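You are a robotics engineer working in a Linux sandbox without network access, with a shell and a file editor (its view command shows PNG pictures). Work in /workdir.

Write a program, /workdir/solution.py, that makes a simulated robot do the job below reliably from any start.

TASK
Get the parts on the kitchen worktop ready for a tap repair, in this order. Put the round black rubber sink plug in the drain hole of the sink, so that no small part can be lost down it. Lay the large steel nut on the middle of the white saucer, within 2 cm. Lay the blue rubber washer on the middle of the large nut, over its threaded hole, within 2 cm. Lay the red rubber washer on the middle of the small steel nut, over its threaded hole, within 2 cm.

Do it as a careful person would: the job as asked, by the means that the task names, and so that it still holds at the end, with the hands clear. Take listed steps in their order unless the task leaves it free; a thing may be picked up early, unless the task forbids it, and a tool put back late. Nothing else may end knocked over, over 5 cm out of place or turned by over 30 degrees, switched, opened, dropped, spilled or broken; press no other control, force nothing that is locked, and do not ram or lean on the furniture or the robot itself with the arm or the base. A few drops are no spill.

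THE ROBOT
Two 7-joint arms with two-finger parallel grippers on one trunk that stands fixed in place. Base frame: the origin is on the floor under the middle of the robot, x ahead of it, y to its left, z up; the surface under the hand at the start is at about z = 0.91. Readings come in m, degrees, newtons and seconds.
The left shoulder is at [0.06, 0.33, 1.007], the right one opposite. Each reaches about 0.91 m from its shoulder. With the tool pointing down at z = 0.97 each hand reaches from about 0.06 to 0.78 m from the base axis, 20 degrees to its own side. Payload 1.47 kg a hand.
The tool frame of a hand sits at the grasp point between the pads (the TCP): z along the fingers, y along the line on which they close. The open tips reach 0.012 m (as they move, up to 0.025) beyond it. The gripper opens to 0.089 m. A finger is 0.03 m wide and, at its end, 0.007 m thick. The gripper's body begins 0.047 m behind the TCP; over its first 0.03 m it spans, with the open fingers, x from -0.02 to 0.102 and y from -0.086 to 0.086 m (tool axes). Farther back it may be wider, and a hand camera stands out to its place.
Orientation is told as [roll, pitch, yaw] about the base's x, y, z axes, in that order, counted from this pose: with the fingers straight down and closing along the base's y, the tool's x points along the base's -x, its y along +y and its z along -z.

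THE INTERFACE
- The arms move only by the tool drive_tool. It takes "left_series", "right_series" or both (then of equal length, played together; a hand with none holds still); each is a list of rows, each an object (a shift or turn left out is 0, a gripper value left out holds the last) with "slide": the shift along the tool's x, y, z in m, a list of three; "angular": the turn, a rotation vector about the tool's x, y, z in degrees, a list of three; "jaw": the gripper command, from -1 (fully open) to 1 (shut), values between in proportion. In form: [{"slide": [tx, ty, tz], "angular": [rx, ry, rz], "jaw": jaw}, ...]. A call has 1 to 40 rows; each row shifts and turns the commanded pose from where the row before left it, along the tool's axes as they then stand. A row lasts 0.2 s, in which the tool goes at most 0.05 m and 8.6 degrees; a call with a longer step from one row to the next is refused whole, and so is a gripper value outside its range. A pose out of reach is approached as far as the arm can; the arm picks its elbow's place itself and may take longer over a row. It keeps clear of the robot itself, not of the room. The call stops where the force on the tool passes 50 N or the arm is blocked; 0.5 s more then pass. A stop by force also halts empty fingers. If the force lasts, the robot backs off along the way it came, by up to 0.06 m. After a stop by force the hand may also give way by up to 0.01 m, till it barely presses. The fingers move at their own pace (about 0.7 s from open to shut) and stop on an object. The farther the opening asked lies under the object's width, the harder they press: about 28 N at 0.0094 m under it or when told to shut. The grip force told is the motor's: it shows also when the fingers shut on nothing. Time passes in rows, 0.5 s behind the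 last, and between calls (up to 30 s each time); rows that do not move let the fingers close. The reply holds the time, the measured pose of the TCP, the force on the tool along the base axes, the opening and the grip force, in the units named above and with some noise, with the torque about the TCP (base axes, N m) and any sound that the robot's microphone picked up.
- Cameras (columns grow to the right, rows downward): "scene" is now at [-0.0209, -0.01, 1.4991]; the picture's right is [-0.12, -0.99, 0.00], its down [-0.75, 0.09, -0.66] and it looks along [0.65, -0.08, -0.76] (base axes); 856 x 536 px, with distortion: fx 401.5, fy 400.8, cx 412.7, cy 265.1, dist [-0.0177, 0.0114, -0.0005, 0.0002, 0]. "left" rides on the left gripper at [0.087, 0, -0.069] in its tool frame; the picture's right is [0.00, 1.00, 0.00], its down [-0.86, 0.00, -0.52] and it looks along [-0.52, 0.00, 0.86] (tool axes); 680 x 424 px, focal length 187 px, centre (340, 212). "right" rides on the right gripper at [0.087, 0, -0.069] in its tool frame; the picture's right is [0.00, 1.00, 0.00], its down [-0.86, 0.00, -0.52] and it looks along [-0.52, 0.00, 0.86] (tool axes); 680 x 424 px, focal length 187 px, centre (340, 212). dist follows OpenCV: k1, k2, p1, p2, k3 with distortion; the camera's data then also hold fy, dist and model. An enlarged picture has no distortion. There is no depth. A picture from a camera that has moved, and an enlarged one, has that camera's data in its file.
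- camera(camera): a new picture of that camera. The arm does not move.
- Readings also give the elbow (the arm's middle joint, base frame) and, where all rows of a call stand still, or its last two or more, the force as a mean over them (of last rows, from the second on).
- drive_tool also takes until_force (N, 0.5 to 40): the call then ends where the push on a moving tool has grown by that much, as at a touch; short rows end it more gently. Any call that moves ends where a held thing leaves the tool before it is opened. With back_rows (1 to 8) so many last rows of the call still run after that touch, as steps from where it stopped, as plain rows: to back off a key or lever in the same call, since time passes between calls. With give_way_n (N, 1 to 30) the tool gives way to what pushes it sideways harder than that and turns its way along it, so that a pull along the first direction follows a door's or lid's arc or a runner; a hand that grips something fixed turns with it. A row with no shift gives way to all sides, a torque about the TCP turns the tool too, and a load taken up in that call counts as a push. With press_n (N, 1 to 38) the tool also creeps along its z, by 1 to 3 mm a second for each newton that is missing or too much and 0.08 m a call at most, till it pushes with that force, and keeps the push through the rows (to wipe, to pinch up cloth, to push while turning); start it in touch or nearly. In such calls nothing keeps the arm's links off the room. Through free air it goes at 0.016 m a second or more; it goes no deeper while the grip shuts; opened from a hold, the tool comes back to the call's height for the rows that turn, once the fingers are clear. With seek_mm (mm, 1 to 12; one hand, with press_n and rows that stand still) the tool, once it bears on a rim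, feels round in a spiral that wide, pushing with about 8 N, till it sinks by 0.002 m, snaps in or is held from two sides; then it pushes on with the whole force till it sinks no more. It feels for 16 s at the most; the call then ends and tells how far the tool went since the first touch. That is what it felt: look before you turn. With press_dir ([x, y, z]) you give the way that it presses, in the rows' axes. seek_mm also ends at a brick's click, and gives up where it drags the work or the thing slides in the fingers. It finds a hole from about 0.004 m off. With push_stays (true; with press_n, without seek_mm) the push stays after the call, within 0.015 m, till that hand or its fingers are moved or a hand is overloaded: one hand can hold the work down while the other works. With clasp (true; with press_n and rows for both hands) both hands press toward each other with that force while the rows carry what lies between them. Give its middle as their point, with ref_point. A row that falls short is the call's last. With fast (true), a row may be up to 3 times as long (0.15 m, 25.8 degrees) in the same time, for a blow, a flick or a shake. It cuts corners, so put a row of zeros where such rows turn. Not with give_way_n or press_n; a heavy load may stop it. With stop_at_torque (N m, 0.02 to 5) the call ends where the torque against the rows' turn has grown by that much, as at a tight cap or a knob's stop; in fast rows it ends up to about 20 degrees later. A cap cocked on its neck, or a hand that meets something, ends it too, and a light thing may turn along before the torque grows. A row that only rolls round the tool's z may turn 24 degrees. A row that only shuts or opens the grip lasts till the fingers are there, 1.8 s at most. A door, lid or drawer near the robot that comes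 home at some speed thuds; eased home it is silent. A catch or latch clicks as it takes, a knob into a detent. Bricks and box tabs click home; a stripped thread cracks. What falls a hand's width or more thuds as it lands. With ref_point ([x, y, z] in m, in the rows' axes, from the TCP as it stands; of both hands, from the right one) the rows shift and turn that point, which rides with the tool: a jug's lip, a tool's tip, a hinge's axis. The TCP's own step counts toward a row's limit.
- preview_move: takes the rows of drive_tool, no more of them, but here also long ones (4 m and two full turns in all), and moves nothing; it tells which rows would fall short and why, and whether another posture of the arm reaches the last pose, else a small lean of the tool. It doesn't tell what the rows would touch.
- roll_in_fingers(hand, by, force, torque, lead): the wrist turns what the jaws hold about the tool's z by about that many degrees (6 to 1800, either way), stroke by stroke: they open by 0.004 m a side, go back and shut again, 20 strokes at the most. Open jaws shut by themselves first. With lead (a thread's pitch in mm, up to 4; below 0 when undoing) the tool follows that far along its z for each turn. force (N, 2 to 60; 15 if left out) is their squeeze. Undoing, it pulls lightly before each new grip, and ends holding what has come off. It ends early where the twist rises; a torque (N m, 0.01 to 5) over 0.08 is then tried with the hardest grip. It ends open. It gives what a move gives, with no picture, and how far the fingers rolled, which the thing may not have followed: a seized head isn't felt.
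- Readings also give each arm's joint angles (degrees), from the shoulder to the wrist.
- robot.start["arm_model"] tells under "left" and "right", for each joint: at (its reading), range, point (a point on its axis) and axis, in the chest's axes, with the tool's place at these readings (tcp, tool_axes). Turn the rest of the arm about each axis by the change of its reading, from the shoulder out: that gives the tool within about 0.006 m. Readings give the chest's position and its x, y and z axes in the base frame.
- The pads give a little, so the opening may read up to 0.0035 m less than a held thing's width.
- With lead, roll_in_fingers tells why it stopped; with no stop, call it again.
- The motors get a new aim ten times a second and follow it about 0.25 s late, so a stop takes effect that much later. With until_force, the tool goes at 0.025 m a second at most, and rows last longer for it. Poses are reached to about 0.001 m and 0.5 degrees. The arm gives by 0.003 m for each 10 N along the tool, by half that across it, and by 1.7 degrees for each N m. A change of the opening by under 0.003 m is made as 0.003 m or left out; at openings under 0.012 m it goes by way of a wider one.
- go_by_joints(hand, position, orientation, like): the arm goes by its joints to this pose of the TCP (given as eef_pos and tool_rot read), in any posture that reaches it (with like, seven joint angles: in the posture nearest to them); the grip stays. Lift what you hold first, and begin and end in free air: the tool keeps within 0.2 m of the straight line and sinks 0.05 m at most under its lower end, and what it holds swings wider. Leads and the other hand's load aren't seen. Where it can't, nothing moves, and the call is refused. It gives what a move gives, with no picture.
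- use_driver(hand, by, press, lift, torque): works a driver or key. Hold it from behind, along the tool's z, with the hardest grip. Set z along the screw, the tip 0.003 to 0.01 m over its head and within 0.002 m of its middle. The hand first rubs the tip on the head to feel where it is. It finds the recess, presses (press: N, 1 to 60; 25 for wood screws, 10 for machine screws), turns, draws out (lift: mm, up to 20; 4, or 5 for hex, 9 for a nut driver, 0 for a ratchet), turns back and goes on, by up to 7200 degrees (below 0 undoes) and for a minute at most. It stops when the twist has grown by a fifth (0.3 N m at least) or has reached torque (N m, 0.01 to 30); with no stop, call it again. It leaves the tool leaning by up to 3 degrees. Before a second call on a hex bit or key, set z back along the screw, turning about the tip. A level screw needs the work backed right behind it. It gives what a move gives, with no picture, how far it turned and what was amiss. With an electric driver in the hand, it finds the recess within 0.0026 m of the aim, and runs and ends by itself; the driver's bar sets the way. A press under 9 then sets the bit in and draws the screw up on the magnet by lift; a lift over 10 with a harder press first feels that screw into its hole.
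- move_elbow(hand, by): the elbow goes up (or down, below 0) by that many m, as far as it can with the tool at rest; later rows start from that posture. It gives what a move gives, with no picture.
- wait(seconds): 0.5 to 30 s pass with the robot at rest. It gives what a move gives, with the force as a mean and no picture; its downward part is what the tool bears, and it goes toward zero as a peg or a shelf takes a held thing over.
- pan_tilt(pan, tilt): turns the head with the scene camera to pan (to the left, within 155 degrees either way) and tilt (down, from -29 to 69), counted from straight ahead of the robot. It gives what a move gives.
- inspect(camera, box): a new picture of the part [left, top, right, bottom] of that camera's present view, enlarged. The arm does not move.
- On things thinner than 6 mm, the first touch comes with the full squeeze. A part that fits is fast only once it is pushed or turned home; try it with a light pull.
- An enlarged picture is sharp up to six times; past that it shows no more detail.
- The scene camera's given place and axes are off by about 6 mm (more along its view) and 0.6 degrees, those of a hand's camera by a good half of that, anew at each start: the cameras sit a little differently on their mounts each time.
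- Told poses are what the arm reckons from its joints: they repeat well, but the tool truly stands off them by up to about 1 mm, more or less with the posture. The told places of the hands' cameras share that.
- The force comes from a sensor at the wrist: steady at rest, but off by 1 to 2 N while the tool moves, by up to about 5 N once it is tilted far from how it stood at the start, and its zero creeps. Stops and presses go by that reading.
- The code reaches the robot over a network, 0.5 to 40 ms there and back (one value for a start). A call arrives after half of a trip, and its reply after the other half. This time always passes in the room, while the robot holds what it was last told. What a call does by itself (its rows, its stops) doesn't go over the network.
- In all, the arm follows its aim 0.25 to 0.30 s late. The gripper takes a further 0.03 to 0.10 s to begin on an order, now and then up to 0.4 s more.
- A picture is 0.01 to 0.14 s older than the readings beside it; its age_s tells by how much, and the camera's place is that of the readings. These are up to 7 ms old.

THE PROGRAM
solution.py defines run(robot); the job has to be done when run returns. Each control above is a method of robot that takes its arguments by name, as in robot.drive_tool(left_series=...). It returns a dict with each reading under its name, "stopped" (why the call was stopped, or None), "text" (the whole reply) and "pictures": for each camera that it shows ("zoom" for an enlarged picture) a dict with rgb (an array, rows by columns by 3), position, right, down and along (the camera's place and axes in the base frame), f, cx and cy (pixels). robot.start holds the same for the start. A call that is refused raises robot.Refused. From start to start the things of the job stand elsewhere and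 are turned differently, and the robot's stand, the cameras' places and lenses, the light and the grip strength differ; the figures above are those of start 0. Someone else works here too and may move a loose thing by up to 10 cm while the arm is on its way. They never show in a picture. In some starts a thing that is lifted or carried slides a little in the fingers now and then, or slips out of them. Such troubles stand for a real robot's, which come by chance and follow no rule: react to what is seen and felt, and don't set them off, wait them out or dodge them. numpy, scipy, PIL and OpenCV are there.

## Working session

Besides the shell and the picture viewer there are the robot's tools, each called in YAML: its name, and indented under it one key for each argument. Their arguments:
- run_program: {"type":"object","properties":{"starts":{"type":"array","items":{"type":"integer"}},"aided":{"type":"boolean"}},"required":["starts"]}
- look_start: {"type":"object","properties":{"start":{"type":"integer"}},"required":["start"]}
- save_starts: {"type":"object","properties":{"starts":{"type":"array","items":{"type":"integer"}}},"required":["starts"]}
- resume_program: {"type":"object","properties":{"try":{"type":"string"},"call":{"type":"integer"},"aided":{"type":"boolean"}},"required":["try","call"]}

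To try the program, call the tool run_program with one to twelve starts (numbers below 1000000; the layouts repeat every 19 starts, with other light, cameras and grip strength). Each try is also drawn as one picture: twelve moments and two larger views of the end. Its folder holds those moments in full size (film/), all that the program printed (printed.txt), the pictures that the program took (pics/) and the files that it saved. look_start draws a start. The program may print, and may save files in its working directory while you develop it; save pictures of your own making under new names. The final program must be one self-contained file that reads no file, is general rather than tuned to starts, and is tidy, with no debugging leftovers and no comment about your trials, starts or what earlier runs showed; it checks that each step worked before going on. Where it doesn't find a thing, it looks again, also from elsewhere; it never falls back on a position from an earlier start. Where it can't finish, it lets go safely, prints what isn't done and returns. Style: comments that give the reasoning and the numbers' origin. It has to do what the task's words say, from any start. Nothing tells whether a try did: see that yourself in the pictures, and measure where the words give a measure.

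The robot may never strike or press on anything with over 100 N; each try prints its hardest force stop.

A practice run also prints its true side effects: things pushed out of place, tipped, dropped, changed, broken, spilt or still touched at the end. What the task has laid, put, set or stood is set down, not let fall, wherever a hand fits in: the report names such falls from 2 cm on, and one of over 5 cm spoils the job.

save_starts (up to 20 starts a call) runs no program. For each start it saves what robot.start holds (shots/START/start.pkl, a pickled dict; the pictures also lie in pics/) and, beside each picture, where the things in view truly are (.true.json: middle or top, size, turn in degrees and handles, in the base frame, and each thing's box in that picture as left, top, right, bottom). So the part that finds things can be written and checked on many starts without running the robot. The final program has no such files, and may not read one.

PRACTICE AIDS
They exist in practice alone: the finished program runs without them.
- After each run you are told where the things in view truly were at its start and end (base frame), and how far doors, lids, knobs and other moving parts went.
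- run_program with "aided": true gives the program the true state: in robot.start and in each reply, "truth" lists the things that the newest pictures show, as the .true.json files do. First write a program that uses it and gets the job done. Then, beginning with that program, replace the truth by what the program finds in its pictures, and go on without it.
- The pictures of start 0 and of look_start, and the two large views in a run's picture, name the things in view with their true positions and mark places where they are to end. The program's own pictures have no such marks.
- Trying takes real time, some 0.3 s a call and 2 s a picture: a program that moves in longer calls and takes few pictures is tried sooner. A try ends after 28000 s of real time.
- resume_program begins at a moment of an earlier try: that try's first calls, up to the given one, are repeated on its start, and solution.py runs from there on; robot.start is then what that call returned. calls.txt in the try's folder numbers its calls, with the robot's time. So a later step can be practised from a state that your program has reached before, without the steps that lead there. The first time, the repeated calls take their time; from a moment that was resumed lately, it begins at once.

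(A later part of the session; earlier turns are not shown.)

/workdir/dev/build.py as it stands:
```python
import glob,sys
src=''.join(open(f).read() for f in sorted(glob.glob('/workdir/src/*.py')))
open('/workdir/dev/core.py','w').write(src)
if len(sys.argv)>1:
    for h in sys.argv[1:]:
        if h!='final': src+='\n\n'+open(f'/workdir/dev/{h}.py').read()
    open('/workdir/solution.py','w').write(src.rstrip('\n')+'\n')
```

```bash
cd /workdir; python3 dev/build.py final; cp -r src /tmp/src_ctx8; wc solution.py; python3 -m pyflakes solution.py 2>&1 | head; grep -n -i -E "truth|pickle|open\(|debug|TODO|run [0-9]|start [0-9]" solution.py; tail -5 solution.py
```

```text
 1557 10260 83772 solution.py
python3.13: No module named pyflakes

def run(robot):
    job = Job(robot)
    job.work()
    job.finish()
```

run_program:
  starts: [257,259,260,261,262,263,264,265,266,267,268,269]

```text
start 257: the program ran to its end; ended at 208 s after 124 calls; force stops 0; side effects: none; picture: runs/031_start257/film.png
truly, at the start (base frame, m): sink plug middle [0.656, -0.083, 0.925], turned 63.0 degrees; sink outlet top [0.525, 0.345, 0.767], turned -90.0 degrees; m sixteen nut middle [0.501, -0.205, 0.916], turned -156.0 degrees; saucer middle [0.54, -0.328, 0.919], turned 154.0 degrees; trap washer middle [0.44, -0.286, 0.911], turned -86.0 degrees; hose washer middle [0.318, -0.239, 0.911], turned 130.0 degrees; m ten nut middle [0.514, -0.519, 0.914], turned 35.0 degrees; dishwasher start key middle [0.248, -0.315, 0.815], slid to -0.0 (shut 0.0, open 0.003); sponge middle [0.582, 0.6, 0.926]; key tag middle [0.32, -0.56, 0.911], turned 0.0 degrees; washing-up liquid bottle middle [0.715, 0.6, 1.04], turned -48.0 degrees; tap lever middle [0.623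, 0.026, 1.064], turned to -0.0 degrees (shut 0.0, open 28.0); kettle cord middle [0.747, -0.266, 0.945]; hand soap bottle middle [0.798, 0.574, 1.001], turned -20.0 degrees
truly, at the end (base frame, m): sink plug middle [0.523, 0.346, 0.78], turned 51.0 degrees; sink outlet top [0.525, 0.345, 0.767], turned -90.0 degrees; m sixteen nut middle [0.54, -0.328, 0.921], turned -150.0 degrees; saucer middle [0.54, -0.328, 0.919], turned 154.0 degrees; trap washer middle [0.54, -0.329, 0.929], turned -86.0 degrees; hose washer middle [0.517, -0.518, 0.919], turned 125.0 degrees; m ten nut middle [0.514, -0.519, 0.914], turned 35.0 degrees; key tag middle [0.32, -0.56, 0.911], turned 0.0 degrees; dishwasher start key middle [0.248, -0.315, 0.815], slid to -0.0 (shut 0.0, open 0.003); dishwasher rinse key middle [0.248, -0.226, 0.835], slid to -0.0 (shut 0.0, open 0.003); checked hand towel middle [-0.108, 0.621, 1.023], its own corners [[-0.215, 0.61, 0.655], [-0.053, 0.595, 0.656], [-0.126, 0.571, 1.222], [-0.098, 0.649, 1.219]], 5% lying open; dishwasher quick key middle [0.248, -0.188, 0.835], slid to -0.0 (shut 0.0, open 0.003); cutlery drawer middle [0.448, -0.74, 0.797], slid to 0.0 (shut 0.0, open 0.42); sponge middle [0.582, 0.6, 0.926]; kettle switch middle [0.58, -0.707, 0.948], turned to 0.0 degrees (shut 0.0, open 14.0); dishwasher eco key middle [0.248, -0.15, 0.835], slid to -0.0 (shut 0.0, open 0.003)
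truly, parts that move: dishwasher start key slides from 0 (shut) to 3 (open) mm: -0 at the start, -0 to -0 on the way, -0 at the end; tap lever turns from 0 (shut) to 28 (open) degrees: -0 at the start, -0 to -0 on the way, -0 at the end; kettle switch turns from 0 (shut) to 14 (open) degrees: 0 at the start, 0 to 0 on the way, 0 at the end; cutlery drawer slides from 0 (shut) to 420 (open) mm: 0 at the start, 0 to 0 on the way, 0 at the end; kettle lid turns from 0 (shut) to 82 (open) degrees: -0 at the start, -0 to -0 on the way, -0 at the end; dishwasher rinse key slides from 0 (shut) to 3 (open) mm: -0 at the start, -0 to -0 on the way, -0 at the end; dishwasher quick key slides from 0 (shut) to 3 (open) mm: -0 at the start, -0 to -0 on the way, -0 at the end; dishwasher eco key slides from 0 (shut) to 3 (open) mm: -0 at the start, -0 to -0 on the way, -0 at the end
The sink plug is on the drain, 0.002 m from its middle.
The large nut is on the saucer, 0.000 m from its middle.
The blue washer is on the large nut, 0.001 m from its middle.
The red washer is on the small nut, 0.003 m from its middle.

start 259: the program ran to its end; ended at 258 s after 175 calls; force stops 0; side effects: none; picture: runs/031_start259/film.png
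truly, at the start (base frame, m): sink plug middle [0.735, 0.205, 0.925], turned -30.0 degrees; sink outlet top [0.525, 0.445, 0.767], turned -90.0 degrees; m sixteen nut middle [0.375, -0.476, 0.916], turned -140.0 degrees; saucer middle [0.567, -0.277, 0.919], turned 173.0 degrees; trap washer middle [0.371, -0.102, 0.911], turned -92.0 degrees; hose washer middle [0.376, -0.352, 0.911], turned -159.0 degrees; m ten nut middle [0.299, -0.524, 0.914], turned 87.0 degrees; key tag middle [0.32, -0.494, 0.911], turned 0.0 degrees; tap lever middle [0.623, 0.126, 1.064], turned to -0.0 degrees (shut 0.0, open 28.0); dishwasher start key middle [0.248, -0.215, 0.815], slid to -0.0 (shut 0.0, open 0.003); kettle lid middle [0.661, -0.539, 1.136], turned to -0.0 degrees (shut 0.0, open 82.0); dish cloth middle [0.608, 0.205, 0.997], its own corners [[0.633, 0.17, 0.944], [0.598, 0.256, 0.957], [0.579, 0.251, 0.958], [0.611, 0.164, 0.945]], 20% lying open; kettle middle [0.666, -0.564, 1.03], turned -78.0 degrees; kettle switch middle [0.58, -0.607, 0.948], turned to 0.0 degrees (shut 0.0, open 14.0)
truly, at the end (base frame, m): sink plug middle [0.526, 0.445, 0.78], turned 26.0 degrees; sink outlet top [0.525, 0.445, 0.767], turned -90.0 degrees; m sixteen nut middle [0.567, -0.277, 0.921], turned -144.0 degrees; saucer middle [0.567, -0.277, 0.919], turned 173.0 degrees; trap washer middle [0.567, -0.277, 0.929], turned -78.0 degrees; hose washer middle [0.299, -0.524, 0.919], turned 166.0 degrees; m ten nut middle [0.299, -0.524, 0.914], turned 87.0 degrees; key tag middle [0.32, -0.494, 0.911], turned 0.0 degrees; tea towel middle [0.021, 0.715, 1.019], its own corners [[0.029, 0.748, 0.643], [0.017, 0.69, 0.647], [-0.019, 0.7, 1.242], [0.023, 0.749, 1.228]], 4% lying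 open; cutlery drawer middle [0.448, -0.64, 0.797], slid to 0.0 (shut 0.0, open 0.42); dishwasher start key middle [0.248, -0.215, 0.815], slid to -0.0 (shut 0.0, open 0.003); kettle switch middle [0.58, -0.607, 0.948], turned to 0.0 degrees (shut 0.0, open 14.0); sponge middle [0.582, 0.7, 0.926]; portion drawer middle [0.443, -0.64, 0.673], slid to 0.0 (shut 0.0, open 0.42); kettle middle [0.666, -0.564, 1.03], turned -78.0 degrees
truly, parts that move: tap lever turns from 0 (shut) to 28 (open) degrees: -0 at the start, -0 to -0 on the way, -0 at the end; dishwasher start key slides from 0 (shut) to 3 (open) mm: -0 at the start, -0 to -0 on the way, -0 at the end; kettle lid turns from 0 (shut) to 82 (open) degrees: -0 at the start, -0 to -0 on the way, -0 at the end; kettle switch turns from 0 (shut) to 14 (open) degrees: 0 at the start, 0 to 0 on the way, 0 at the end; cutlery drawer slides from 0 (shut) to 420 (open) mm: 0 at the start, 0 to 0 on the way, 0 at the end; portion drawer slides from 0 (shut) to 420 (open) mm: 0 at the start, 0 to 0 on the way, 0 at the end; soap pump slides from 0 (shut) to 13 (open) mm: -0 at the start, -0 to -0 on the way, -0 at the end; dishwasher door turns from 0 (shut) to 89 (open) degrees: 0 at the start, 0 to 0 on the way, 0 at the end
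The sink plug is on the drain, 0.002 m from its middle.
The large nut is on the saucer, 0.000 m from its middle.
Setback: it slipped out of the fingers.
Setback: it slipped out of the fingers.
The blue washer is on the large nut, 0.000 m from its middle.
The red washer is on the small nut, 0.001 m from its middle.

start 260: the program ran to its end; ended at 213 s after 143 calls; force stops 0; side effects: none; picture: runs/031_start260/film.png
truly, at the start (base frame, m): sink plug middle [0.762, 0.093, 0.925], turned 35.0 degrees; sink outlet top [0.575, 0.345, 0.767], turned -90.0 degrees; m sixteen nut middle [0.587, -0.327, 0.916], turned 178.0 degrees; saucer middle [0.475, -0.524, 0.919], turned -93.0 degrees; trap washer middle [0.475, -0.341, 0.911], turned -54.0 degrees; hose washer middle [0.376, -0.305, 0.911], turned -1.0 degrees; m ten nut middle [0.386, -0.333, 0.914], turned -95.0 degrees; key tag middle [0.37, -0.449, 0.911], turned 0.0 degrees; sponge middle [0.632, 0.6, 0.926]; dishwasher rinse key middle [0.298, -0.226, 0.835], slid to -0.0 (shut 0.0, open 0.003); dishwasher quick key middle [0.298, -0.188, 0.835], slid to -0.0 (shut 0.0, open 0.003); dishwasher start key middle [0.298, -0.315, 0.815], slid to -0.0 (shut 0.0, open 0.003); dishwasher eco key middle [0.298, -0.15, 0.835], slid to -0.0 (shut 0.0, open 0.003); dishwasher power key middle [0.298, -0.107, 0.835], slid to -0.0 (shut 0.0, open 0.003); bottle cap middle [0.765, 0.6, 1.165], turned -48.0 degrees; washing-up liquid bottle middle [0.765, 0.6, 1.04], turned -48.0 degrees
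truly, at the end (base frame, m): sink plug middle [0.577, 0.345, 0.78], turned 84.0 degrees; sink outlet top [0.575, 0.345, 0.767], turned -90.0 degrees; m sixteen nut middle [0.475, -0.523, 0.921], turned 138.0 degrees; saucer middle [0.475, -0.524, 0.919], turned -93.0 degrees; trap washer middle [0.475, -0.523, 0.929], turned -73.0 degrees; hose washer middle [0.385, -0.333, 0.919], turned 26.0 degrees; m ten nut middle [0.386, -0.333, 0.914], turned -95.0 degrees; key tag middle [0.37, -0.449, 0.911], turned 0.0 degrees; dishwasher start key middle [0.298, -0.315, 0.815], slid to -0.0 (shut 0.0, open 0.003); sponge middle [0.632, 0.6, 0.926]; dishwasher rinse key middle [0.298, -0.226, 0.835], slid to -0.0 (shut 0.0, open 0.003); dishwasher quick key middle [0.298, -0.188, 0.835], slid to -0.0 (shut 0.0, open 0.003); cutlery drawer middle [0.498, -0.74, 0.797], slid to 0.0 (shut 0.0, open 0.42); washing-up liquid bottle middle [0.765, 0.6, 1.04], turned -48.0 degrees
truly, parts that move: dishwasher rinse key slides from 0 (shut) to 3 (open) mm: -0 at the start, -0 to -0 on the way, -0 at the end; dishwasher quick key slides from 0 (shut) to 3 (open) mm: -0 at the start, -0 to -0 on the way, -0 at the end; dishwasher start key slides from 0 (shut) to 3 (open) mm: -0 at the start, -0 to -0 on the way, -0 at the end; dishwasher eco key slides from 0 (shut) to 3 (open) mm: -0 at the start, -0 to -0 on the way, -0 at the end; dishwasher power key slides from 0 (shut) to 3 (open) mm: -0 at the start, -0 to -0 on the way, -0 at the end; soap pump slides from 0 (shut) to 13 (open) mm: -0 at the start, -0 to -0 on the way, -0 at the end; cutlery drawer slides from 0 (shut) to 420 (open) mm: 0 at the start, 0 to 0 on the way, 0 at the end; tap lever turns from 0 (shut) to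 28 (open) degrees: -0 at the start, -0 to -0 on the way, -0 at the end
The sink plug is on the drain, 0.003 m from its middle.
The large nut is on the saucer, 0.001 m from its middle.
The blue washer is on the large nut, 0.000 m from its middle.
The red washer is on the small nut, 0.001 m from its middle.

start 261: the program ran to its end; ended at 264 s after 141 calls; force stops 0; side effects: none; picture: runs/031_start261/film.png
truly, at the start (base frame, m): sink plug middle [0.511, -0.094, 0.925], turned 31.0 degrees; sink outlet top [0.525, 0.345, 0.767], turned -90.0 degrees; m sixteen nut middle [0.276, -0.333, 0.916], turned -53.0 degrees; saucer middle [0.53, -0.371, 0.919], turned 63.0 degrees; trap washer middle [0.38, -0.26, 0.911], turned -66.0 degrees; hose washer middle [0.279, -0.296, 0.911], turned 77.0 degrees; m ten nut middle [0.524, -0.216, 0.914], turned -62.0 degrees; key tag middle [0.32, -0.439, 0.911], turned 0.0 degrees; tap lever middle [0.623, 0.026, 1.064], turned to -0.0 degrees (shut 0.0, open 28.0); dishwasher start key middle [0.248, -0.315, 0.815], slid to -0.0 (shut 0.0, open 0.003); dish cloth middle [0.608, 0.105, 0.997], its own corners [[0.633, 0.07, 0.944], [0.598, 0.156, 0.957], [0.579, 0.151, 0.958], [0.611, 0.064, 0.945]], 20% lying open
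truly, at the end (base frame, m): sink plug middle [0.525, 0.344, 0.78], turned 67.0 degrees; sink outlet top [0.525, 0.345, 0.767], turned -90.0 degrees; m sixteen nut middle [0.529, -0.37, 0.921], turned -35.0 degrees; saucer middle [0.53, -0.371, 0.919], turned 63.0 degrees; trap washer middle [0.527, -0.369, 0.929], turned -72.0 degrees; hose washer middle [0.524, -0.215, 0.919], turned 88.0 degrees; m ten nut middle [0.524, -0.216, 0.914], turned -62.0 degrees; key tag middle [0.32, -0.439, 0.911], turned 0.0 degrees; tea towel middle [0.021, 0.615, 1.019], its own corners [[0.029, 0.648, 0.643], [0.017, 0.59, 0.647], [-0.019, 0.6, 1.242], [0.023, 0.649, 1.228]], 4% lying open; dishwasher start key middle [0.248, -0.315, 0.815], slid to -0.0 (shut 0.0, open 0.003); cutlery drawer middle [0.448, -0.74, 0.797], slid to 0.0 (shut 0.0, open 0.42); kettle switch middle [0.58, -0.707, 0.948], turned to 0.0 degrees (shut 0.0, open 14.0); sponge middle [0.582, 0.6, 0.926]
truly, parts that move: tap lever turns from 0 (shut) to 28 (open) degrees: -0 at the start, -0 to -0 on the way, -0 at the end; dishwasher start key slides from 0 (shut) to 3 (open) mm: -0 at the start, -0 to -0 on the way, -0 at the end; kettle switch turns from 0 (shut) to 14 (open) degrees: 0 at the start, 0 to 0 on the way, 0 at the end; kettle lid turns from 0 (shut) to 82 (open) degrees: -0 at the start, -0 to -0 on the way, -0 at the end; cutlery drawer slides from 0 (shut) to 420 (open) mm: 0 at the start, 0 to 0 on the way, 0 at the end; dishwasher door turns from 0 (shut) to 89 (open) degrees: 0 at the start, 0 to 0 on the way, 0 at the end
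The sink plug is on the drain, 0.001 m from its middle.
Setback: the fingers missed the large nut.
The large nut is on the saucer, 0.001 m from its middle.
The blue washer is on the large nut, 0.002 m from its middle.
The red washer is on the small nut, 0.001 m from its middle.

start 262: the program ran to its end; ended at 215 s after 125 calls; force stops 0; side effects: none; picture: runs/031_start262/film.png
truly, at the start (base frame, m): sink plug middle [0.697, -0.124, 0.925], turned -14.0 degrees; sink outlet top [0.575, 0.345, 0.767], turned -90.0 degrees; m sixteen nut middle [0.604, -0.207, 0.916], turned 68.0 degrees; saucer middle [0.437, -0.241, 0.919], turned 121.0 degrees; trap washer middle [0.403, -0.349, 0.911], turned -45.0 degrees; hose washer middle [0.303, -0.329, 0.911], turned -52.0 degrees; m ten nut middle [0.396, -0.568, 0.914], turned -5.0 degrees; tap lever middle [0.673, 0.026, 1.064], turned to -0.0 degrees (shut 0.0, open 28.0); dish cloth middle [0.658, 0.105, 0.997], its own corners [[0.683, 0.07, 0.944], [0.648, 0.156, 0.957], [0.629, 0.151, 0.958], [0.661, 0.064, 0.945]], 20% lying open; dishwasher power key middle [0.298, -0.107, 0.835], slid to -0.0 (shut 0.0, open 0.003); dishwasher rinse key middle [0.298, -0.226, 0.835], slid to -0.0 (shut 0.0, open 0.003); dishwasher quick key middle [0.298, -0.188, 0.835], slid to -0.0 (shut 0.0, open 0.003); dishwasher eco key middle [0.298, -0.15, 0.835], slid to -0.0 (shut 0.0, open 0.003); key tag middle [0.37, -0.498, 0.911], turned 0.0 degrees; dishwasher start key middle [0.298, -0.315, 0.815], slid to -0.0 (shut 0.0, open 0.003)
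truly, at the end (base frame, m): sink plug middle [0.575, 0.347, 0.78], turned 8.0 degrees; sink outlet top [0.575, 0.345, 0.767], turned -90.0 degrees; m sixteen nut middle [0.457, -0.294, 0.921], turned 42.0 degrees; saucer middle [0.457, -0.295, 0.919], turned 119.0 degrees; trap washer middle [0.456, -0.294, 0.929], turned -72.0 degrees; hose washer middle [0.396, -0.568, 0.919], turned -76.0 degrees; m ten nut middle [0.396, -0.568, 0.914], turned -5.0 degrees; key tag middle [0.37, -0.498, 0.911], turned 0.0 degrees; tea towel middle [0.071, 0.615, 1.019], its own corners [[0.079, 0.648, 0.643], [0.067, 0.59, 0.647], [0.031, 0.6, 1.242], [0.073, 0.649, 1.228]], 4% lying open; dishwasher start key middle [0.298, -0.315, 0.815], slid to -0.0 (shut 0.0, open 0.003); dishwasher rinse key middle [0.298, -0.226, 0.835], slid to -0.0 (shut 0.0, open 0.003); dishwasher quick key middle [0.298, -0.188, 0.835], slid to -0.0 (shut 0.0, open 0.003); cutlery drawer middle [0.498, -0.74, 0.797], slid to 0.0 (shut 0.0, open 0.42); dishwasher eco key middle [0.298, -0.15, 0.835], slid to -0.0 (shut 0.0, open 0.003)
truly, parts that move: tap lever turns from 0 (shut) to 28 (open) degrees: -0 at the start, -0 to -0 on the way, -0 at the end; dishwasher power key slides from 0 (shut) to 3 (open) mm: -0 at the start, -0 to -0 on the way, -0 at the end; dishwasher rinse key slides from 0 (shut) to 3 (open) mm: -0 at the start, -0 to -0 on the way, -0 at the end; dishwasher quick key slides from 0 (shut) to 3 (open) mm: -0 at the start, -0 to -0 on the way, -0 at the end; dishwasher eco key slides from 0 (shut) to 3 (open) mm: -0 at the start, -0 to -0 on the way, -0 at the end; dishwasher start key slides from 0 (shut) to 3 (open) mm: -0 at the start, -0 to -0 on the way, -0 at the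 end; cutlery drawer slides from 0 (shut) to 420 (open) mm: 0 at the start, 0 to 0 on the way, 0 at the end; kettle switch turns from 0 (shut) to 14 (open) degrees: 0 at the start, 0 to 0 on the way, 0 at the end
The sink plug is on the drain, 0.002 m from its middle.
The large nut is on the saucer, 0.001 m from its middle.
The blue washer is on the large nut, 0.001 m from its middle.
The red washer is on the small nut, 0.000 m from its middle.

start 263: the program ran to its end; ended at 204 s after 120 calls; force stops 0; side effects: none; picture: runs/031_start263/film.png
truly, at the start (base frame, m): sink plug middle [0.614, 0.09, 0.925], turned 62.0 degrees; sink outlet top [0.575, 0.345, 0.767], turned -90.0 degrees; m sixteen nut middle [0.447, -0.215, 0.916], turned 65.0 degrees; saucer middle [0.509, -0.558, 0.919], turned -33.0 degrees; trap washer middle [0.359, -0.245, 0.911], turned -47.0 degrees; hose washer middle [0.332, -0.515, 0.911], turned 49.0 degrees; m ten nut middle [0.306, -0.347, 0.914], turned 161.0 degrees; tap lever middle [0.673, 0.026, 1.064], turned to -0.0 degrees (shut 0.0, open 28.0); dish cloth middle [0.658, 0.105, 0.997], its own corners [[0.683, 0.07, 0.944], [0.648, 0.156, 0.957], [0.629, 0.151, 0.958], [0.661, 0.064, 0.945]], 20% lying open; key tag middle [0.37, -0.519, 0.911], turned 0.0 degrees; dishwasher power key middle [0.298, -0.107, 0.835], slid to -0.0 (shut 0.0, open 0.003); dishwasher eco key middle [0.298, -0.15, 0.835], slid to -0.0 (shut 0.0, open 0.003); dishwasher quick key middle [0.298, -0.188, 0.835], slid to -0.0 (shut 0.0, open 0.003); dishwasher start key middle [0.298, -0.315, 0.815], slid to -0.0 (shut 0.0, open 0.003); dishwasher rinse key middle [0.298, -0.226, 0.835], slid to -0.0 (shut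 0.0, open 0.003)
truly, at the end (base frame, m): sink plug middle [0.573, 0.343, 0.78], turned 82.0 degrees; sink outlet top [0.575, 0.345, 0.767], turned -90.0 degrees; m sixteen nut middle [0.509, -0.559, 0.921], turned 36.0 degrees; saucer middle [0.509, -0.558, 0.919], turned -33.0 degrees; trap washer middle [0.509, -0.559, 0.929], turned -51.0 degrees; hose washer middle [0.306, -0.347, 0.919], turned 58.0 degrees; m ten nut middle [0.306, -0.347, 0.914], turned 161.0 degrees; key tag middle [0.37, -0.519, 0.911], turned 0.0 degrees; tea towel middle [0.071, 0.615, 1.019], its own corners [[0.079, 0.648, 0.643], [0.067, 0.59, 0.647], [0.031, 0.6, 1.242], [0.073, 0.649, 1.228]], 4% lying open; dishwasher start key middle [0.298, -0.315, 0.815], slid to -0.0 (shut 0.0, open 0.003); dishwasher rinse key middle [0.298, -0.226, 0.835], slid to -0.0 (shut 0.0, open 0.003); dishwasher quick key middle [0.298, -0.188, 0.835], slid to -0.0 (shut 0.0, open 0.003); cutlery drawer middle [0.498, -0.74, 0.797], slid to 0.0 (shut 0.0, open 0.42); dishwasher eco key middle [0.298, -0.15, 0.835], slid to -0.0 (shut 0.0, open 0.003)
truly, parts that move: tap lever turns from 0 (shut) to 28 (open) degrees: -0 at the start, -0 to -0 on the way, -0 at the end; dishwasher power key slides from 0 (shut) to 3 (open) mm: -0 at the start, -0 to -0 on the way, -0 at the end; dishwasher eco key slides from 0 (shut) to 3 (open) mm: -0 at the start, -0 to -0 on the way, -0 at the end; dishwasher quick key slides from 0 (shut) to 3 (open) mm: -0 at the start, -0 to -0 on the way, -0 at the end; dishwasher start key slides from 0 (shut) to 3 (open) mm: -0 at the start, -0 to -0 on the way, -0 at the end; dishwasher rinse key slides from 0 (shut) to 3 (open) mm: -0 at the start, -0 to -0 on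 the way, -0 at the end; cutlery drawer slides from 0 (shut) to 420 (open) mm: 0 at the start, 0 to 0 on the way, 0 at the end; kettle switch turns from 0 (shut) to 14 (open) degrees: 0 at the start, 0 to 0 on the way, 0 at the end
The sink plug is on the drain, 0.001 m from its middle.
The large nut is on the saucer, 0.001 m from its middle.
The blue washer is on the large nut, 0.001 m from its middle.
The red washer is on the small nut, 0.000 m from its middle.

start 264: the program ran to its end; ended at 227 s after 146 calls; force stops 0; side effects: none; picture: runs/031_start264/film.png
truly, at the start (base frame, m): sink plug middle [0.579, -0.025, 0.925], turned 16.0 degrees; sink outlet top [0.525, 0.345, 0.767], turned -90.0 degrees; m sixteen nut middle [0.448, -0.228, 0.916], turned 121.0 degrees; saucer middle [0.531, -0.45, 0.919], turned -102.0 degrees; trap washer middle [0.488, -0.287, 0.911], turned 16.0 degrees; hose washer middle [0.41, -0.561, 0.911], turned -68.0 degrees; m ten nut middle [0.537, -0.293, 0.914], turned -73.0 degrees; key tag middle [0.32, -0.538, 0.911], turned 0.0 degrees; bottle cap middle [0.715, 0.6, 1.165], turned -48.0 degrees; sponge middle [0.582, 0.6, 0.926]; kettle lid middle [0.661, -0.639, 1.136], turned to -0.0 degrees (shut 0.0, open 82.0); washing-up liquid bottle middle [0.715, 0.6, 1.04], turned -48.0 degrees; soap pump middle [0.791, 0.555, 1.125], slid to -0.0 (shut 0.0, open 0.013); dishwasher start key middle [0.248, -0.315, 0.815], slid to -0.0 (shut 0.0, open 0.003); kettle middle [0.666, -0.664, 1.03], turned -78.0 degrees; kettle switch middle [0.58, -0.707, 0.948], turned to 0.0 degrees (shut 0.0, open 14.0)
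truly, at the end (base frame, m): sink plug middle [0.524, 0.346, 0.78], turned 52.0 degrees; sink outlet top [0.525, 0.345, 0.767], turned -90.0 degrees; m sixteen nut middle [0.531, -0.45, 0.921], turned 91.0 degrees; saucer middle [0.531, -0.45, 0.919], turned -102.0 degrees; trap washer middle [0.529, -0.449, 0.929], turned -4.0 degrees; hose washer middle [0.538, -0.292, 0.919], turned 36.0 degrees; m ten nut middle [0.537, -0.293, 0.914], turned -74.0 degrees; key tag middle [0.32, -0.538, 0.911], turned 0.0 degrees; dishwasher start key middle [0.248, -0.315, 0.815], slid to -0.0 (shut 0.0, open 0.003); cutlery drawer middle [0.448, -0.74, 0.797], slid to 0.0 (shut 0.0, open 0.42); sponge middle [0.582, 0.6, 0.926]; kettle switch middle [0.58, -0.707, 0.948], turned to 0.0 degrees (shut 0.0, open 14.0)
truly, parts that move: kettle lid turns from 0 (shut) to 82 (open) degrees: -0 at the start, -0 to -0 on the way, -0 at the end; soap pump slides from 0 (shut) to 13 (open) mm: -0 at the start, -0 to -0 on the way, -0 at the end; dishwasher start key slides from 0 (shut) to 3 (open) mm: -0 at the start, -0 to -0 on the way, -0 at the end; kettle switch turns from 0 (shut) to 14 (open) degrees: 0 at the start, 0 to 0 on the way, 0 at the end; cutlery drawer slides from 0 (shut) to 420 (open) mm: 0 at the start, 0 to 0 on the way, 0 at the end; tap lever turns from 0 (shut) to 28 (open) degrees: -0 at the start, -0 to -0 on the way, -0 at the end; portion drawer slides from 0 (shut) to 420 (open) mm: 0 at the start, 0 to 0 on the way, 0 at the end
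The sink plug is on the drain, 0.000 m from its middle.
The large nut is on the saucer, 0.000 m from its middle.
The blue washer is on the large nut, 0.001 m from its middle.
Setback: it slipped out of the fingers.
The red washer is on the small nut, 0.002 m from its middle.

start 265: the program ran to its end; ended at 247 s after 152 calls; force stops 0; side effects: none; picture: runs/031_start265/film.png
truly, at the start (base frame, m): sink plug middle [0.711, 0.64, 0.925], turned 126.0 degrees; m sixteen nut middle [0.369, 0.414, 0.916], turned 80.0 degrees; saucer middle [0.553, 0.377, 0.919], turned 63.0 degrees; trap washer middle [0.443, 0.339, 0.911], turned 31.0 degrees; hose washer middle [0.469, 0.097, 0.911], turned 93.0 degrees; m ten nut middle [0.54, 0.106, 0.914], turned 86.0 degrees; key tag middle [0.412, 0.19, 0.911], turned 0.0 degrees; kettle lid middle [0.661, -0.039, 1.136], turned to -0.0 degrees (shut 0.0, open 82.0); dishwasher start key middle [0.248, 0.285, 0.815], slid to -0.0 (shut 0.0, open 0.003); kettle switch middle [0.58, -0.107, 0.948], turned to 0.0 degrees (shut 0.0, open 14.0); tap lever middle [0.623, 0.626, 1.064], turned to -0.0 degrees (shut 0.0, open 28.0); kettle middle [0.666, -0.064, 1.03], turned -78.0 degrees; cutlery drawer middle [0.448, -0.14, 0.797], slid to 0.0 (shut 0.0, open 0.42); kettle base middle [0.66, -0.035, 0.921], turned -78.0 degrees
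truly, at the end (base frame, m): m sixteen nut middle [0.554, 0.377, 0.921], turned 47.0 degrees; saucer middle [0.553, 0.377, 0.919], turned 63.0 degrees; trap washer middle [0.554, 0.377, 0.929], turned 38.0 degrees; hose washer middle [0.541, 0.106, 0.919], turned 108.0 degrees; m ten nut middle [0.54, 0.106, 0.914], turned 86.0 degrees; dishwasher start key middle [0.248, 0.285, 0.815], slid to -0.0 (shut 0.0, open 0.003); cutlery drawer middle [0.448, -0.14, 0.797], slid to 0.0 (shut 0.0, open 0.42); key tag middle [0.412, 0.19, 0.911], turned 0.0 degrees; kettle switch middle [0.58, -0.107, 0.948], turned to 0.0 degrees (shut 0.0, open 14.0); tap lever middle [0.623, 0.626, 1.064], turned to -0.0 degrees (shut 0.0, open 28.0); dish cloth middle [0.608, 0.705, 0.997], its own corners [[0.633, 0.67, 0.944], [0.598, 0.756, 0.957], [0.579, 0.751, 0.958], [0.611, 0.664, 0.945]], 20% lying open
truly, parts that move: kettle lid turns from 0 (shut) to 82 (open) degrees: -0 at the start, -0 to -0 on the way, -0 at the end; dishwasher start key slides from 0 (shut) to 3 (open) mm: -0 at the start, -0 to -0 on the way, -0 at the end; kettle switch turns from 0 (shut) to 14 (open) degrees: 0 at the start, 0 to 0 on the way, 0 at the end; tap lever turns from 0 (shut) to 28 (open) degrees: -0 at the start, -0 to -0 on the way, -0 at the end; cutlery drawer slides from 0 (shut) to 420 (open) mm: 0 at the start, 0 to 0 on the way, 0 at the end; soap pump slides from 0 (shut) to 13 (open) mm: -0 at the start, -0 to -0 on the way, -0 at the end; dishwasher door turns from 0 (shut) to 89 (open) degrees: 0 at the start, 0 to 0 on the way, 0 at the end; dishwasher rinse key slides from 0 (shut) to 3 (open) mm: -0 at the start, -0 to -0 on the way, -0 at the end
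The sink plug is on the drain, 0.003 m from its middle.
The large nut is on the saucer, 0.000 m from its middle.
The blue washer is on the large nut, 0.000 m from its middle.
The red washer is on the small nut, 0.001 m from its middle.

start 266: the program ran to its end; ended at 221 s after 123 calls; force stops 0; side effects: none; picture: runs/031_start266/film.png
truly, at the start (base frame, m): sink plug middle [0.564, -0.01, 0.925], turned -97.0 degrees; sink outlet top [0.525, 0.295, 0.767], turned -90.0 degrees; m sixteen nut middle [0.287, -0.306, 0.916], turned -129.0 degrees; saucer middle [0.538, -0.404, 0.919], turned -86.0 degrees; trap washer middle [0.287, -0.482, 0.911], turned -51.0 degrees; hose washer middle [0.396, -0.56, 0.911], turned -19.0 degrees; m ten nut middle [0.335, -0.345, 0.914], turned -28.0 degrees; tap lever middle [0.623, -0.024, 1.064], turned to -0.0 degrees (shut 0.0, open 28.0); dish cloth middle [0.608, 0.055, 0.997], its own corners [[0.633, 0.02, 0.944], [0.598, 0.106, 0.957], [0.579, 0.101, 0.958], [0.611, 0.014, 0.945]], 20% lying open; key tag middle [0.32, -0.536, 0.911], turned 0.0 degrees; kettle middle [0.666, -0.714, 1.03], turned -78.0 degrees; kettle switch middle [0.58, -0.757, 0.948], turned to 0.0 degrees (shut 0.0, open 14.0); kettle base middle [0.66, -0.685, 0.921], turned -78.0 degrees; kettle cord middle [0.747, -0.316, 0.945]; kettle plug middle [0.829, -0.128, 1.075], turned -90.0 degrees
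truly, at the end (base frame, m): sink plug middle [0.529, 0.297, 0.78], turned 136.0 degrees; sink outlet top [0.525, 0.295, 0.767], turned -90.0 degrees; m sixteen nut middle [0.539, -0.404, 0.921], turned -149.0 degrees; saucer middle [0.538, -0.404, 0.919], turned -86.0 degrees; trap washer middle [0.539, -0.403, 0.929], turned -39.0 degrees; hose washer middle [0.335, -0.345, 0.919], turned -1.0 degrees; m ten nut middle [0.336, -0.345, 0.914], turned -28.0 degrees; key tag middle [0.32, -0.536, 0.911], turned 0.0 degrees; dishwasher start key middle [0.248, -0.365, 0.815], slid to -0.0 (shut 0.0, open 0.003); sponge middle [0.582, 0.55, 0.926]; cutlery drawer middle [0.448, -0.79, 0.797], slid to 0.0 (shut 0.0, open 0.42); kettle switch middle [0.58, -0.757, 0.948], turned to 0.0 degrees (shut 0.0, open 14.0); checked hand towel middle [-0.108, 0.571, 1.023], its own corners [[-0.215, 0.56, 0.655], [-0.053, 0.545, 0.656], [-0.126, 0.521, 1.222], [-0.098, 0.599, 1.219]], 5% lying open; dish cloth middle [0.608, 0.055, 0.997], its own corners [[0.633, 0.02, 0.944], [0.598, 0.106, 0.957], [0.579, 0.101, 0.958], [0.611, 0.014, 0.945]], 20% lying open
truly, parts that move: tap lever turns from 0 (shut) to 28 (open) degrees: -0 at the start, -0 to -0 on the way, -0 at the end; kettle switch turns from 0 (shut) to 14 (open) degrees: 0 at the start, 0 to 0 on the way, 0 at the end; soap pump slides from 0 (shut) to 13 (open) mm: -0 at the start, -0 to -0 on the way, -0 at the end; dishwasher door turns from 0 (shut) to 89 (open) degrees: 0 at the start, 0 to 0 on the way, 0 at the end; portion drawer slides from 0 (shut) to 420 (open) mm: 0 at the start, 0 to 0 on the way, 0 at the end; cutlery drawer slides from 0 (shut) to 420 (open) mm: 0 at the start, 0 to 0 on the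 way, 0 at the end; dishwasher start key slides from 0 (shut) to 3 (open) mm: -0 at the start, -0 to -0 on the way, -0 at the end
The sink plug is on the drain, 0.002 m from its middle.
The large nut is on the saucer, 0.001 m from its middle.
The blue washer is on the large nut, 0.001 m from its middle.
The red washer is on the small nut, 0.001 m from its middle.

start 267: the program ran to its end; ended at 244 s after 165 calls; force stops 0; side effects: none; picture: runs/031_start267/film.png
truly, at the start (base frame, m): sink plug middle [0.602, -0.128, 0.925], turned 114.0 degrees; sink outlet top [0.525, 0.345, 0.767], turned -90.0 degrees; m sixteen nut middle [0.262, -0.445, 0.916], turned -7.0 degrees; saucer middle [0.413, -0.299, 0.919], turned 168.0 degrees; trap washer middle [0.287, -0.216, 0.911], turned 119.0 degrees; hose washer middle [0.469, -0.575, 0.911], turned 154.0 degrees; m ten nut middle [0.537, -0.444, 0.914], turned 151.0 degrees; sponge middle [0.582, 0.6, 0.926]; key tag middle [0.32, -0.519, 0.911], turned 0.0 degrees; bottle cap middle [0.715, 0.6, 1.165], turned -48.0 degrees; washing-up liquid bottle middle [0.715, 0.6, 1.04], turned -48.0 degrees; kettle middle [0.666, -0.664, 1.03], turned -78.0 degrees; soap pump middle [0.791, 0.555, 1.125], slid to -0.0 (shut 0.0, open 0.013); kettle switch middle [0.58, -0.707, 0.948], turned to 0.0 degrees (shut 0.0, open 14.0); dish cloth middle [0.608, 0.105, 0.997], its own corners [[0.633, 0.07, 0.944], [0.598, 0.156, 0.957], [0.579, 0.151, 0.958], [0.611, 0.064, 0.945]], 20% lying open; hand soap bottle middle [0.798, 0.574, 1.001], turned -20.0 degrees
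truly, at the end (base frame, m): sink plug middle [0.525, 0.343, 0.78], turned 115.0 degrees; sink outlet top [0.525, 0.345, 0.767], turned -90.0 degrees; m sixteen nut middle [0.414, -0.299, 0.921], turned -18.0 degrees; saucer middle [0.413, -0.299, 0.919], turned 168.0 degrees; trap washer middle [0.415, -0.299, 0.929], turned 112.0 degrees; hose washer middle [0.54, -0.444, 0.919], turned 110.0 degrees; m ten nut middle [0.537, -0.444, 0.914], turned 151.0 degrees; key tag middle [0.32, -0.519, 0.911], turned 0.0 degrees; dishwasher start key middle [0.248, -0.315, 0.815], slid to -0.0 (shut 0.0, open 0.003); dishwasher rinse key middle [0.248, -0.226, 0.835], slid to -0.0 (shut 0.0, open 0.003); checked hand towel middle [-0.108, 0.621, 1.023], its own corners [[-0.215, 0.61, 0.655], [-0.053, 0.595, 0.656], [-0.126, 0.571, 1.222], [-0.098, 0.649, 1.219]], 5% lying open; cutlery drawer middle [0.448, -0.74, 0.797], slid to 0.0 (shut 0.0, open 0.42); kettle switch middle [0.58, -0.707, 0.948], turned to 0.0 degrees (shut 0.0, open 14.0); sponge middle [0.582, 0.6, 0.926]
truly, parts that move: soap pump slides from 0 (shut) to 13 (open) mm: -0 at the start, -0 to -0 on the way, -0 at the end; kettle switch turns from 0 (shut) to 14 (open) degrees: 0 at the start, 0 to 0 on the way, 0 at the end; dishwasher start key slides from 0 (shut) to 3 (open) mm: -0 at the start, -0 to -0 on the way, -0 at the end; tap lever turns from 0 (shut) to 28 (open) degrees: -0 at the start, -0 to -0 on the way, -0 at the end; cutlery drawer slides from 0 (shut) to 420 (open) mm: 0 at the start, 0 to 0 on the way, 0 at the end; dishwasher rinse key slides from 0 (shut) to 3 (open) mm: -0 at the start, -0 to -0 on the way, -0 at the end; dishwasher quick key slides from 0 (shut) to 3 (open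) mm: -0 at the start, -0 to -0 on the way, -0 at the end; portion drawer slides from 0 (shut) to 420 (open) mm: 0 at the start, 0 to 0 on the way, 0 at the end
Setback: it slipped out of the fingers.
The sink plug is on the drain, 0.001 m from its middle.
The large nut is on the saucer, 0.001 m from its middle.
The blue washer is on the large nut, 0.001 m from its middle.
Setback: it slipped out of the fingers.
The red washer is on the small nut, 0.003 m from its middle.

start 268: the program ran to its end; ended at 268 s after 196 calls; force stops 0; side effects: none; picture: runs/031_start268/film.png
truly, at the start (base frame, m): sink plug middle [0.714, 0.096, 0.925], turned -53.0 degrees; sink outlet top [0.525, 0.345, 0.767], turned -90.0 degrees; m sixteen nut middle [0.373, -0.243, 0.916], turned 148.0 degrees; saucer middle [0.47, -0.392, 0.919], turned 152.0 degrees; trap washer middle [0.351, -0.359, 0.911], turned -56.0 degrees; hose washer middle [0.264, -0.225, 0.911], turned -105.0 degrees; m ten nut middle [0.441, -0.261, 0.914], turned 135.0 degrees; tap lever middle [0.623, 0.026, 1.064], turned to -0.0 degrees (shut 0.0, open 28.0); dish cloth middle [0.608, 0.105, 0.997], its own corners [[0.633, 0.07, 0.944], [0.598, 0.156, 0.957], [0.579, 0.151, 0.958], [0.611, 0.064, 0.945]], 20% lying open; key tag middle [0.357, -0.41, 0.911], turned 0.0 degrees; kettle middle [0.666, -0.664, 1.03], turned -78.0 degrees; kettle switch middle [0.58, -0.707, 0.948], turned to 0.0 degrees (shut 0.0, open 14.0); dishwasher start key middle [0.248, -0.315, 0.815], slid to -0.0 (shut 0.0, open 0.003); kettle base middle [0.66, -0.635, 0.921], turned -78.0 degrees
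truly, at the end (base frame, m): sink outlet top [0.525, 0.345, 0.767], turned -90.0 degrees; m sixteen nut middle [0.47, -0.391, 0.921], turned 101.0 degrees; saucer middle [0.47, -0.392, 0.919], turned 152.0 degrees; trap washer middle [0.469, -0.39, 0.929], turned -102.0 degrees; hose washer middle [0.442, -0.26, 0.919], turned -106.0 degrees; m ten nut middle [0.441, -0.261, 0.914], turned 135.0 degrees; key tag middle [0.357, -0.41, 0.911], turned 0.0 degrees; dishwasher start key middle [0.248, -0.315, 0.815], slid to -0.0 (shut 0.0, open 0.003); sponge middle [0.582, 0.6, 0.926]; cutlery drawer middle [0.448, -0.74, 0.797], slid to 0.0 (shut 0.0, open 0.42); kettle switch middle [0.58, -0.707, 0.948], turned to 0.0 degrees (shut 0.0, open 14.0); washing-up liquid bottle middle [0.715, 0.6, 1.04], turned -48.0 degrees
truly, parts that move: tap lever turns from 0 (shut) to 28 (open) degrees: -0 at the start, -0 to -0 on the way, -0 at the end; kettle switch turns from 0 (shut) to 14 (open) degrees: 0 at the start, 0 to 0 on the way, 0 at the end; dishwasher start key slides from 0 (shut) to 3 (open) mm: -0 at the start, -0 to -0 on the way, -0 at the end; soap pump slides from 0 (shut) to 13 (open) mm: -0 at the start, -0 to -0 on the way, -0 at the end; dishwasher rinse key slides from 0 (shut) to 3 (open) mm: -0 at the start, -0 to -0 on the way, -0 at the end; dishwasher quick key slides from 0 (shut) to 3 (open) mm: -0 at the start, -0 to -0 on the way, -0 at the end; cutlery drawer slides from 0 (shut) to 420 (open) mm: 0 at the start, 0 to 0 on the way, 0 at the end; kettle lid turns from 0 (shut) to 82 (open) degrees: -0 at the start, -0 to -0 on the way, -0 at the end
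The sink plug is on the drain, 0.001 m from its middle.
Setback: the fingers missed the large nut.
The large nut is on the saucer, 0.001 m from its middle.
Setback: it slipped out of the fingers.
The blue washer is on the large nut, 0.001 m from its middle.
The red washer is on the small nut, 0.001 m from its middle.

start 269: the program ran to its end; ended at 209 s after 127 calls; force stops 0; side effects: none; picture: runs/031_start269/film.png
truly, at the start (base frame, m): sink plug middle [0.52, 0.051, 0.925], turned -70.0 degrees; sink outlet top [0.525, 0.345, 0.767], turned -90.0 degrees; m sixteen nut middle [0.383, -0.463, 0.916], turned -160.0 degrees; saucer middle [0.53, -0.358, 0.919], turned -29.0 degrees; trap washer middle [0.294, -0.384, 0.911], turned -60.0 degrees; hose washer middle [0.364, -0.522, 0.911], turned 147.0 degrees; m ten nut middle [0.452, -0.61, 0.914], turned 119.0 degrees; tap lever middle [0.623, 0.026, 1.064], turned to -0.0 degrees (shut 0.0, open 28.0); dish cloth middle [0.608, 0.105, 0.997], its own corners [[0.633, 0.07, 0.944], [0.598, 0.156, 0.957], [0.579, 0.151, 0.958], [0.611, 0.064, 0.945]], 20% lying open; key tag middle [0.32, -0.558, 0.911], turned 0.0 degrees; kettle lid middle [0.661, -0.639, 1.136], turned to -0.0 degrees (shut 0.0, open 82.0); kettle middle [0.666, -0.664, 1.03], turned -78.0 degrees; kettle switch middle [0.58, -0.707, 0.948], turned to 0.0 degrees (shut 0.0, open 14.0); kettle base middle [0.66, -0.635, 0.921], turned -78.0 degrees; dishwasher start key middle [0.248, -0.315, 0.815], slid to -0.0 (shut 0.0, open 0.003); kettle plug middle [0.829, -0.078, 1.075], turned -90.0 degrees
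truly, at the end (base frame, m): sink plug middle [0.525, 0.346, 0.78], turned -59.0 degrees; sink outlet top [0.525, 0.345, 0.767], turned -90.0 degrees; m sixteen nut middle [0.529, -0.357, 0.921], turned -156.0 degrees; saucer middle [0.53, -0.358, 0.919], turned -29.0 degrees; trap washer middle [0.529, -0.356, 0.929], turned -51.0 degrees; hose washer middle [0.452, -0.61, 0.919], turned 135.0 degrees; m ten nut middle [0.452, -0.61, 0.914], turned 119.0 degrees; key tag middle [0.32, -0.558, 0.911], turned 0.0 degrees; dishwasher start key middle [0.248, -0.315, 0.815], slid to -0.0 (shut 0.0, open 0.003); dishwasher rinse key middle [0.248, -0.226, 0.835], slid to -0.0 (shut 0.0, open 0.003); dishwasher quick key middle [0.248, -0.188, 0.835], slid to -0.0 (shut 0.0, open 0.003); cutlery drawer middle [0.448, -0.74, 0.797], slid to 0.0 (shut 0.0, open 0.42); kettle switch middle [0.58, -0.707, 0.948], turned to 0.0 degrees (shut 0.0, open 14.0); dishwasher eco key middle [0.248, -0.15, 0.835], slid to -0.0 (shut 0.0, open 0.003); sponge middle [0.582, 0.6, 0.926]
truly, parts that move: tap lever turns from 0 (shut) to 28 (open) degrees: -0 at the start, -0 to -0 on the way, -0 at the end; kettle lid turns from 0 (shut) to 82 (open) degrees: -0 at the start, -0 to -0 on the way, -0 at the end; kettle switch turns from 0 (shut) to 14 (open) degrees: 0 at the start, 0 to 0 on the way, 0 at the end; dishwasher start key slides from 0 (shut) to 3 (open) mm: -0 at the start, -0 to -0 on the way, -0 at the end; soap pump slides from 0 (shut) to 13 (open) mm: -0 at the start, -0 to -0 on the way, -0 at the end; cutlery drawer slides from 0 (shut) to 420 (open) mm: 0 at the start, 0 to 0 on the way, 0 at the end; portion drawer slides from 0 (shut) to 420 (open) mm: 0 at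 the start, 0 to 0 on the way, 0 at the end; dishwasher rinse key slides from 0 (shut) to 3 (open) mm: -0 at the start, -0 to -0 on the way, -0 at the end
The sink plug is on the drain, 0.001 m from its middle.
The large nut is on the saucer, 0.001 m from its middle.
The blue washer is on the large nut, 0.001 m from its middle.
The red washer is on the small nut, 0.001 m from its middle.
```

```bash
cd /workdir/runs; ls 031_start265/film 031_start268/film; grep -n -E "inspect|camera|jaw" 031_start268/calls.txt | cut -c1-140 | head -70; ls 031_start265/pics | head -60
```

```text
031_start265/film:
00_0s.png
01_27s.png
02_50s.png
03_74s.png
04_90s.png
05_112s.png
06_126s.png
07_142s.png
08_169s.png
09_200s.png
10_212s.png
11_247s.png

031_start268/film:
00_0s.png
01_32s.png
02_60s.png
03_76s.png
04_93s.png
05_113s.png
06_134s.png
07_161s.png
08_190s.png
09_228s.png
10_235s.png
11_268s.png
1:1 1.3 s camera
2:2 1.3 s camera
13:13 55.5 s inspect
14:14 55.8 s inspect
15:15 55.9 s inspect
16:16 57.4 s inspect
17:17 58.8 s inspect
18:18 60.1 s inspect
20:20 62.7 s camera
21:21 62.7 s inspect
22:22 64.5 s inspect
23:23 64.7 s inspect
24:24 64.8 s inspect
26:26 66.9 s camera
27:27 66.9 s inspect
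29:29 69.3 s camera
30:30 69.4 s inspect
34:34 76.0 s inspect
38:38 84.6 s inspect
40:40 87.2 s inspect
41:41 87.5 s inspect
43:43 89.2 s inspect
52:52 104.1 s inspect
60:60 114.5 s inspect
69:69 128.1 s inspect
70:70 128.4 s inspect
72:72 130.7 s inspect
81:81 144.0 s inspect
82:82 144.3 s inspect
83:83 144.6 s inspect
85:85 146.6 s inspect
86:86 146.9 s inspect
88:88 148.6 s inspect
96:96 160.7 s inspect
97:97 161.0 s inspect
98:98 161.4 s inspect
105:105 170.5 s inspect
106:106 173.1 s inspect
109:109 179.2 s inspect
110:110 179.5 s inspect
112:112 180.7 s inspect
121:121 192.6 s inspect
122:122 193.2 s inspect
123:123 193.9 s inspect
126:126 197.0 s inspect
129:129 200.5 s inspect
130:130 200.8 s inspect
132:132 203.3 s inspect
141:141 215.0 s inspect
142:142 215.8 s inspect
143:143 216.6 s inspect
150:150 225.4 s inspect
151:151 227.0 s inspect
153:153 228.4 s camera
154:154 228.5 s inspect
155:155 228.6 s inspect
157:157 230.2 s camera
158:158 230.2 s inspect
159:159 230.3 s inspect
160:160 230.4 s inspect
161:161 230.6 s inspect
162:162 230.7 s inspect
164:164 232.2 s camera
165:165 232.3 s inspect
167:167 234.5 s camera
168:168 234.6 s inspect
170:170 236.6 s inspect
173:173 239.8 s inspect
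174:174 240.1 s inspect
176:176 241.2 s inspect
000_left.json
000_left.png
000_right.json
000_right.png
000_scene.json
000_scene.png
001_left.json
001_left.png
002_right.json
002_right.png
019_zoom.json
019_zoom.png
020_zoom.json
020_zoom.png
021_zoom.json
021_zoom.png
022_zoom.json
022_zoom.png
024_zoom.json
024_zoom.png
031_zoom.json
031_zoom.png
032_zoom.json
032_zoom.png
034_zoom.json
034_zoom.png
035_zoom.json
035_zoom.png
038_zoom.json
038_zoom.png
049_zoom.json
049_zoom.png
059_zoom.json
059_zoom.png
060_zoom.json
060_zoom.png
062_zoom.json
062_zoom.png
073_zoom.json
073_zoom.png
082_zoom.json
082_zoom.png
085_scene.json
085_scene.png
086_zoom.json
086_zoom.png
092_zoom.json
092_zoom.png
093_zoom.json
093_zoom.png
095_zoom.json
095_zoom.png
104_zoom.json
104_zoom.png
105_zoom.json
105_zoom.png
106_zoom.json
106_zoom.png
114_zoom.json
114_zoom.png
```

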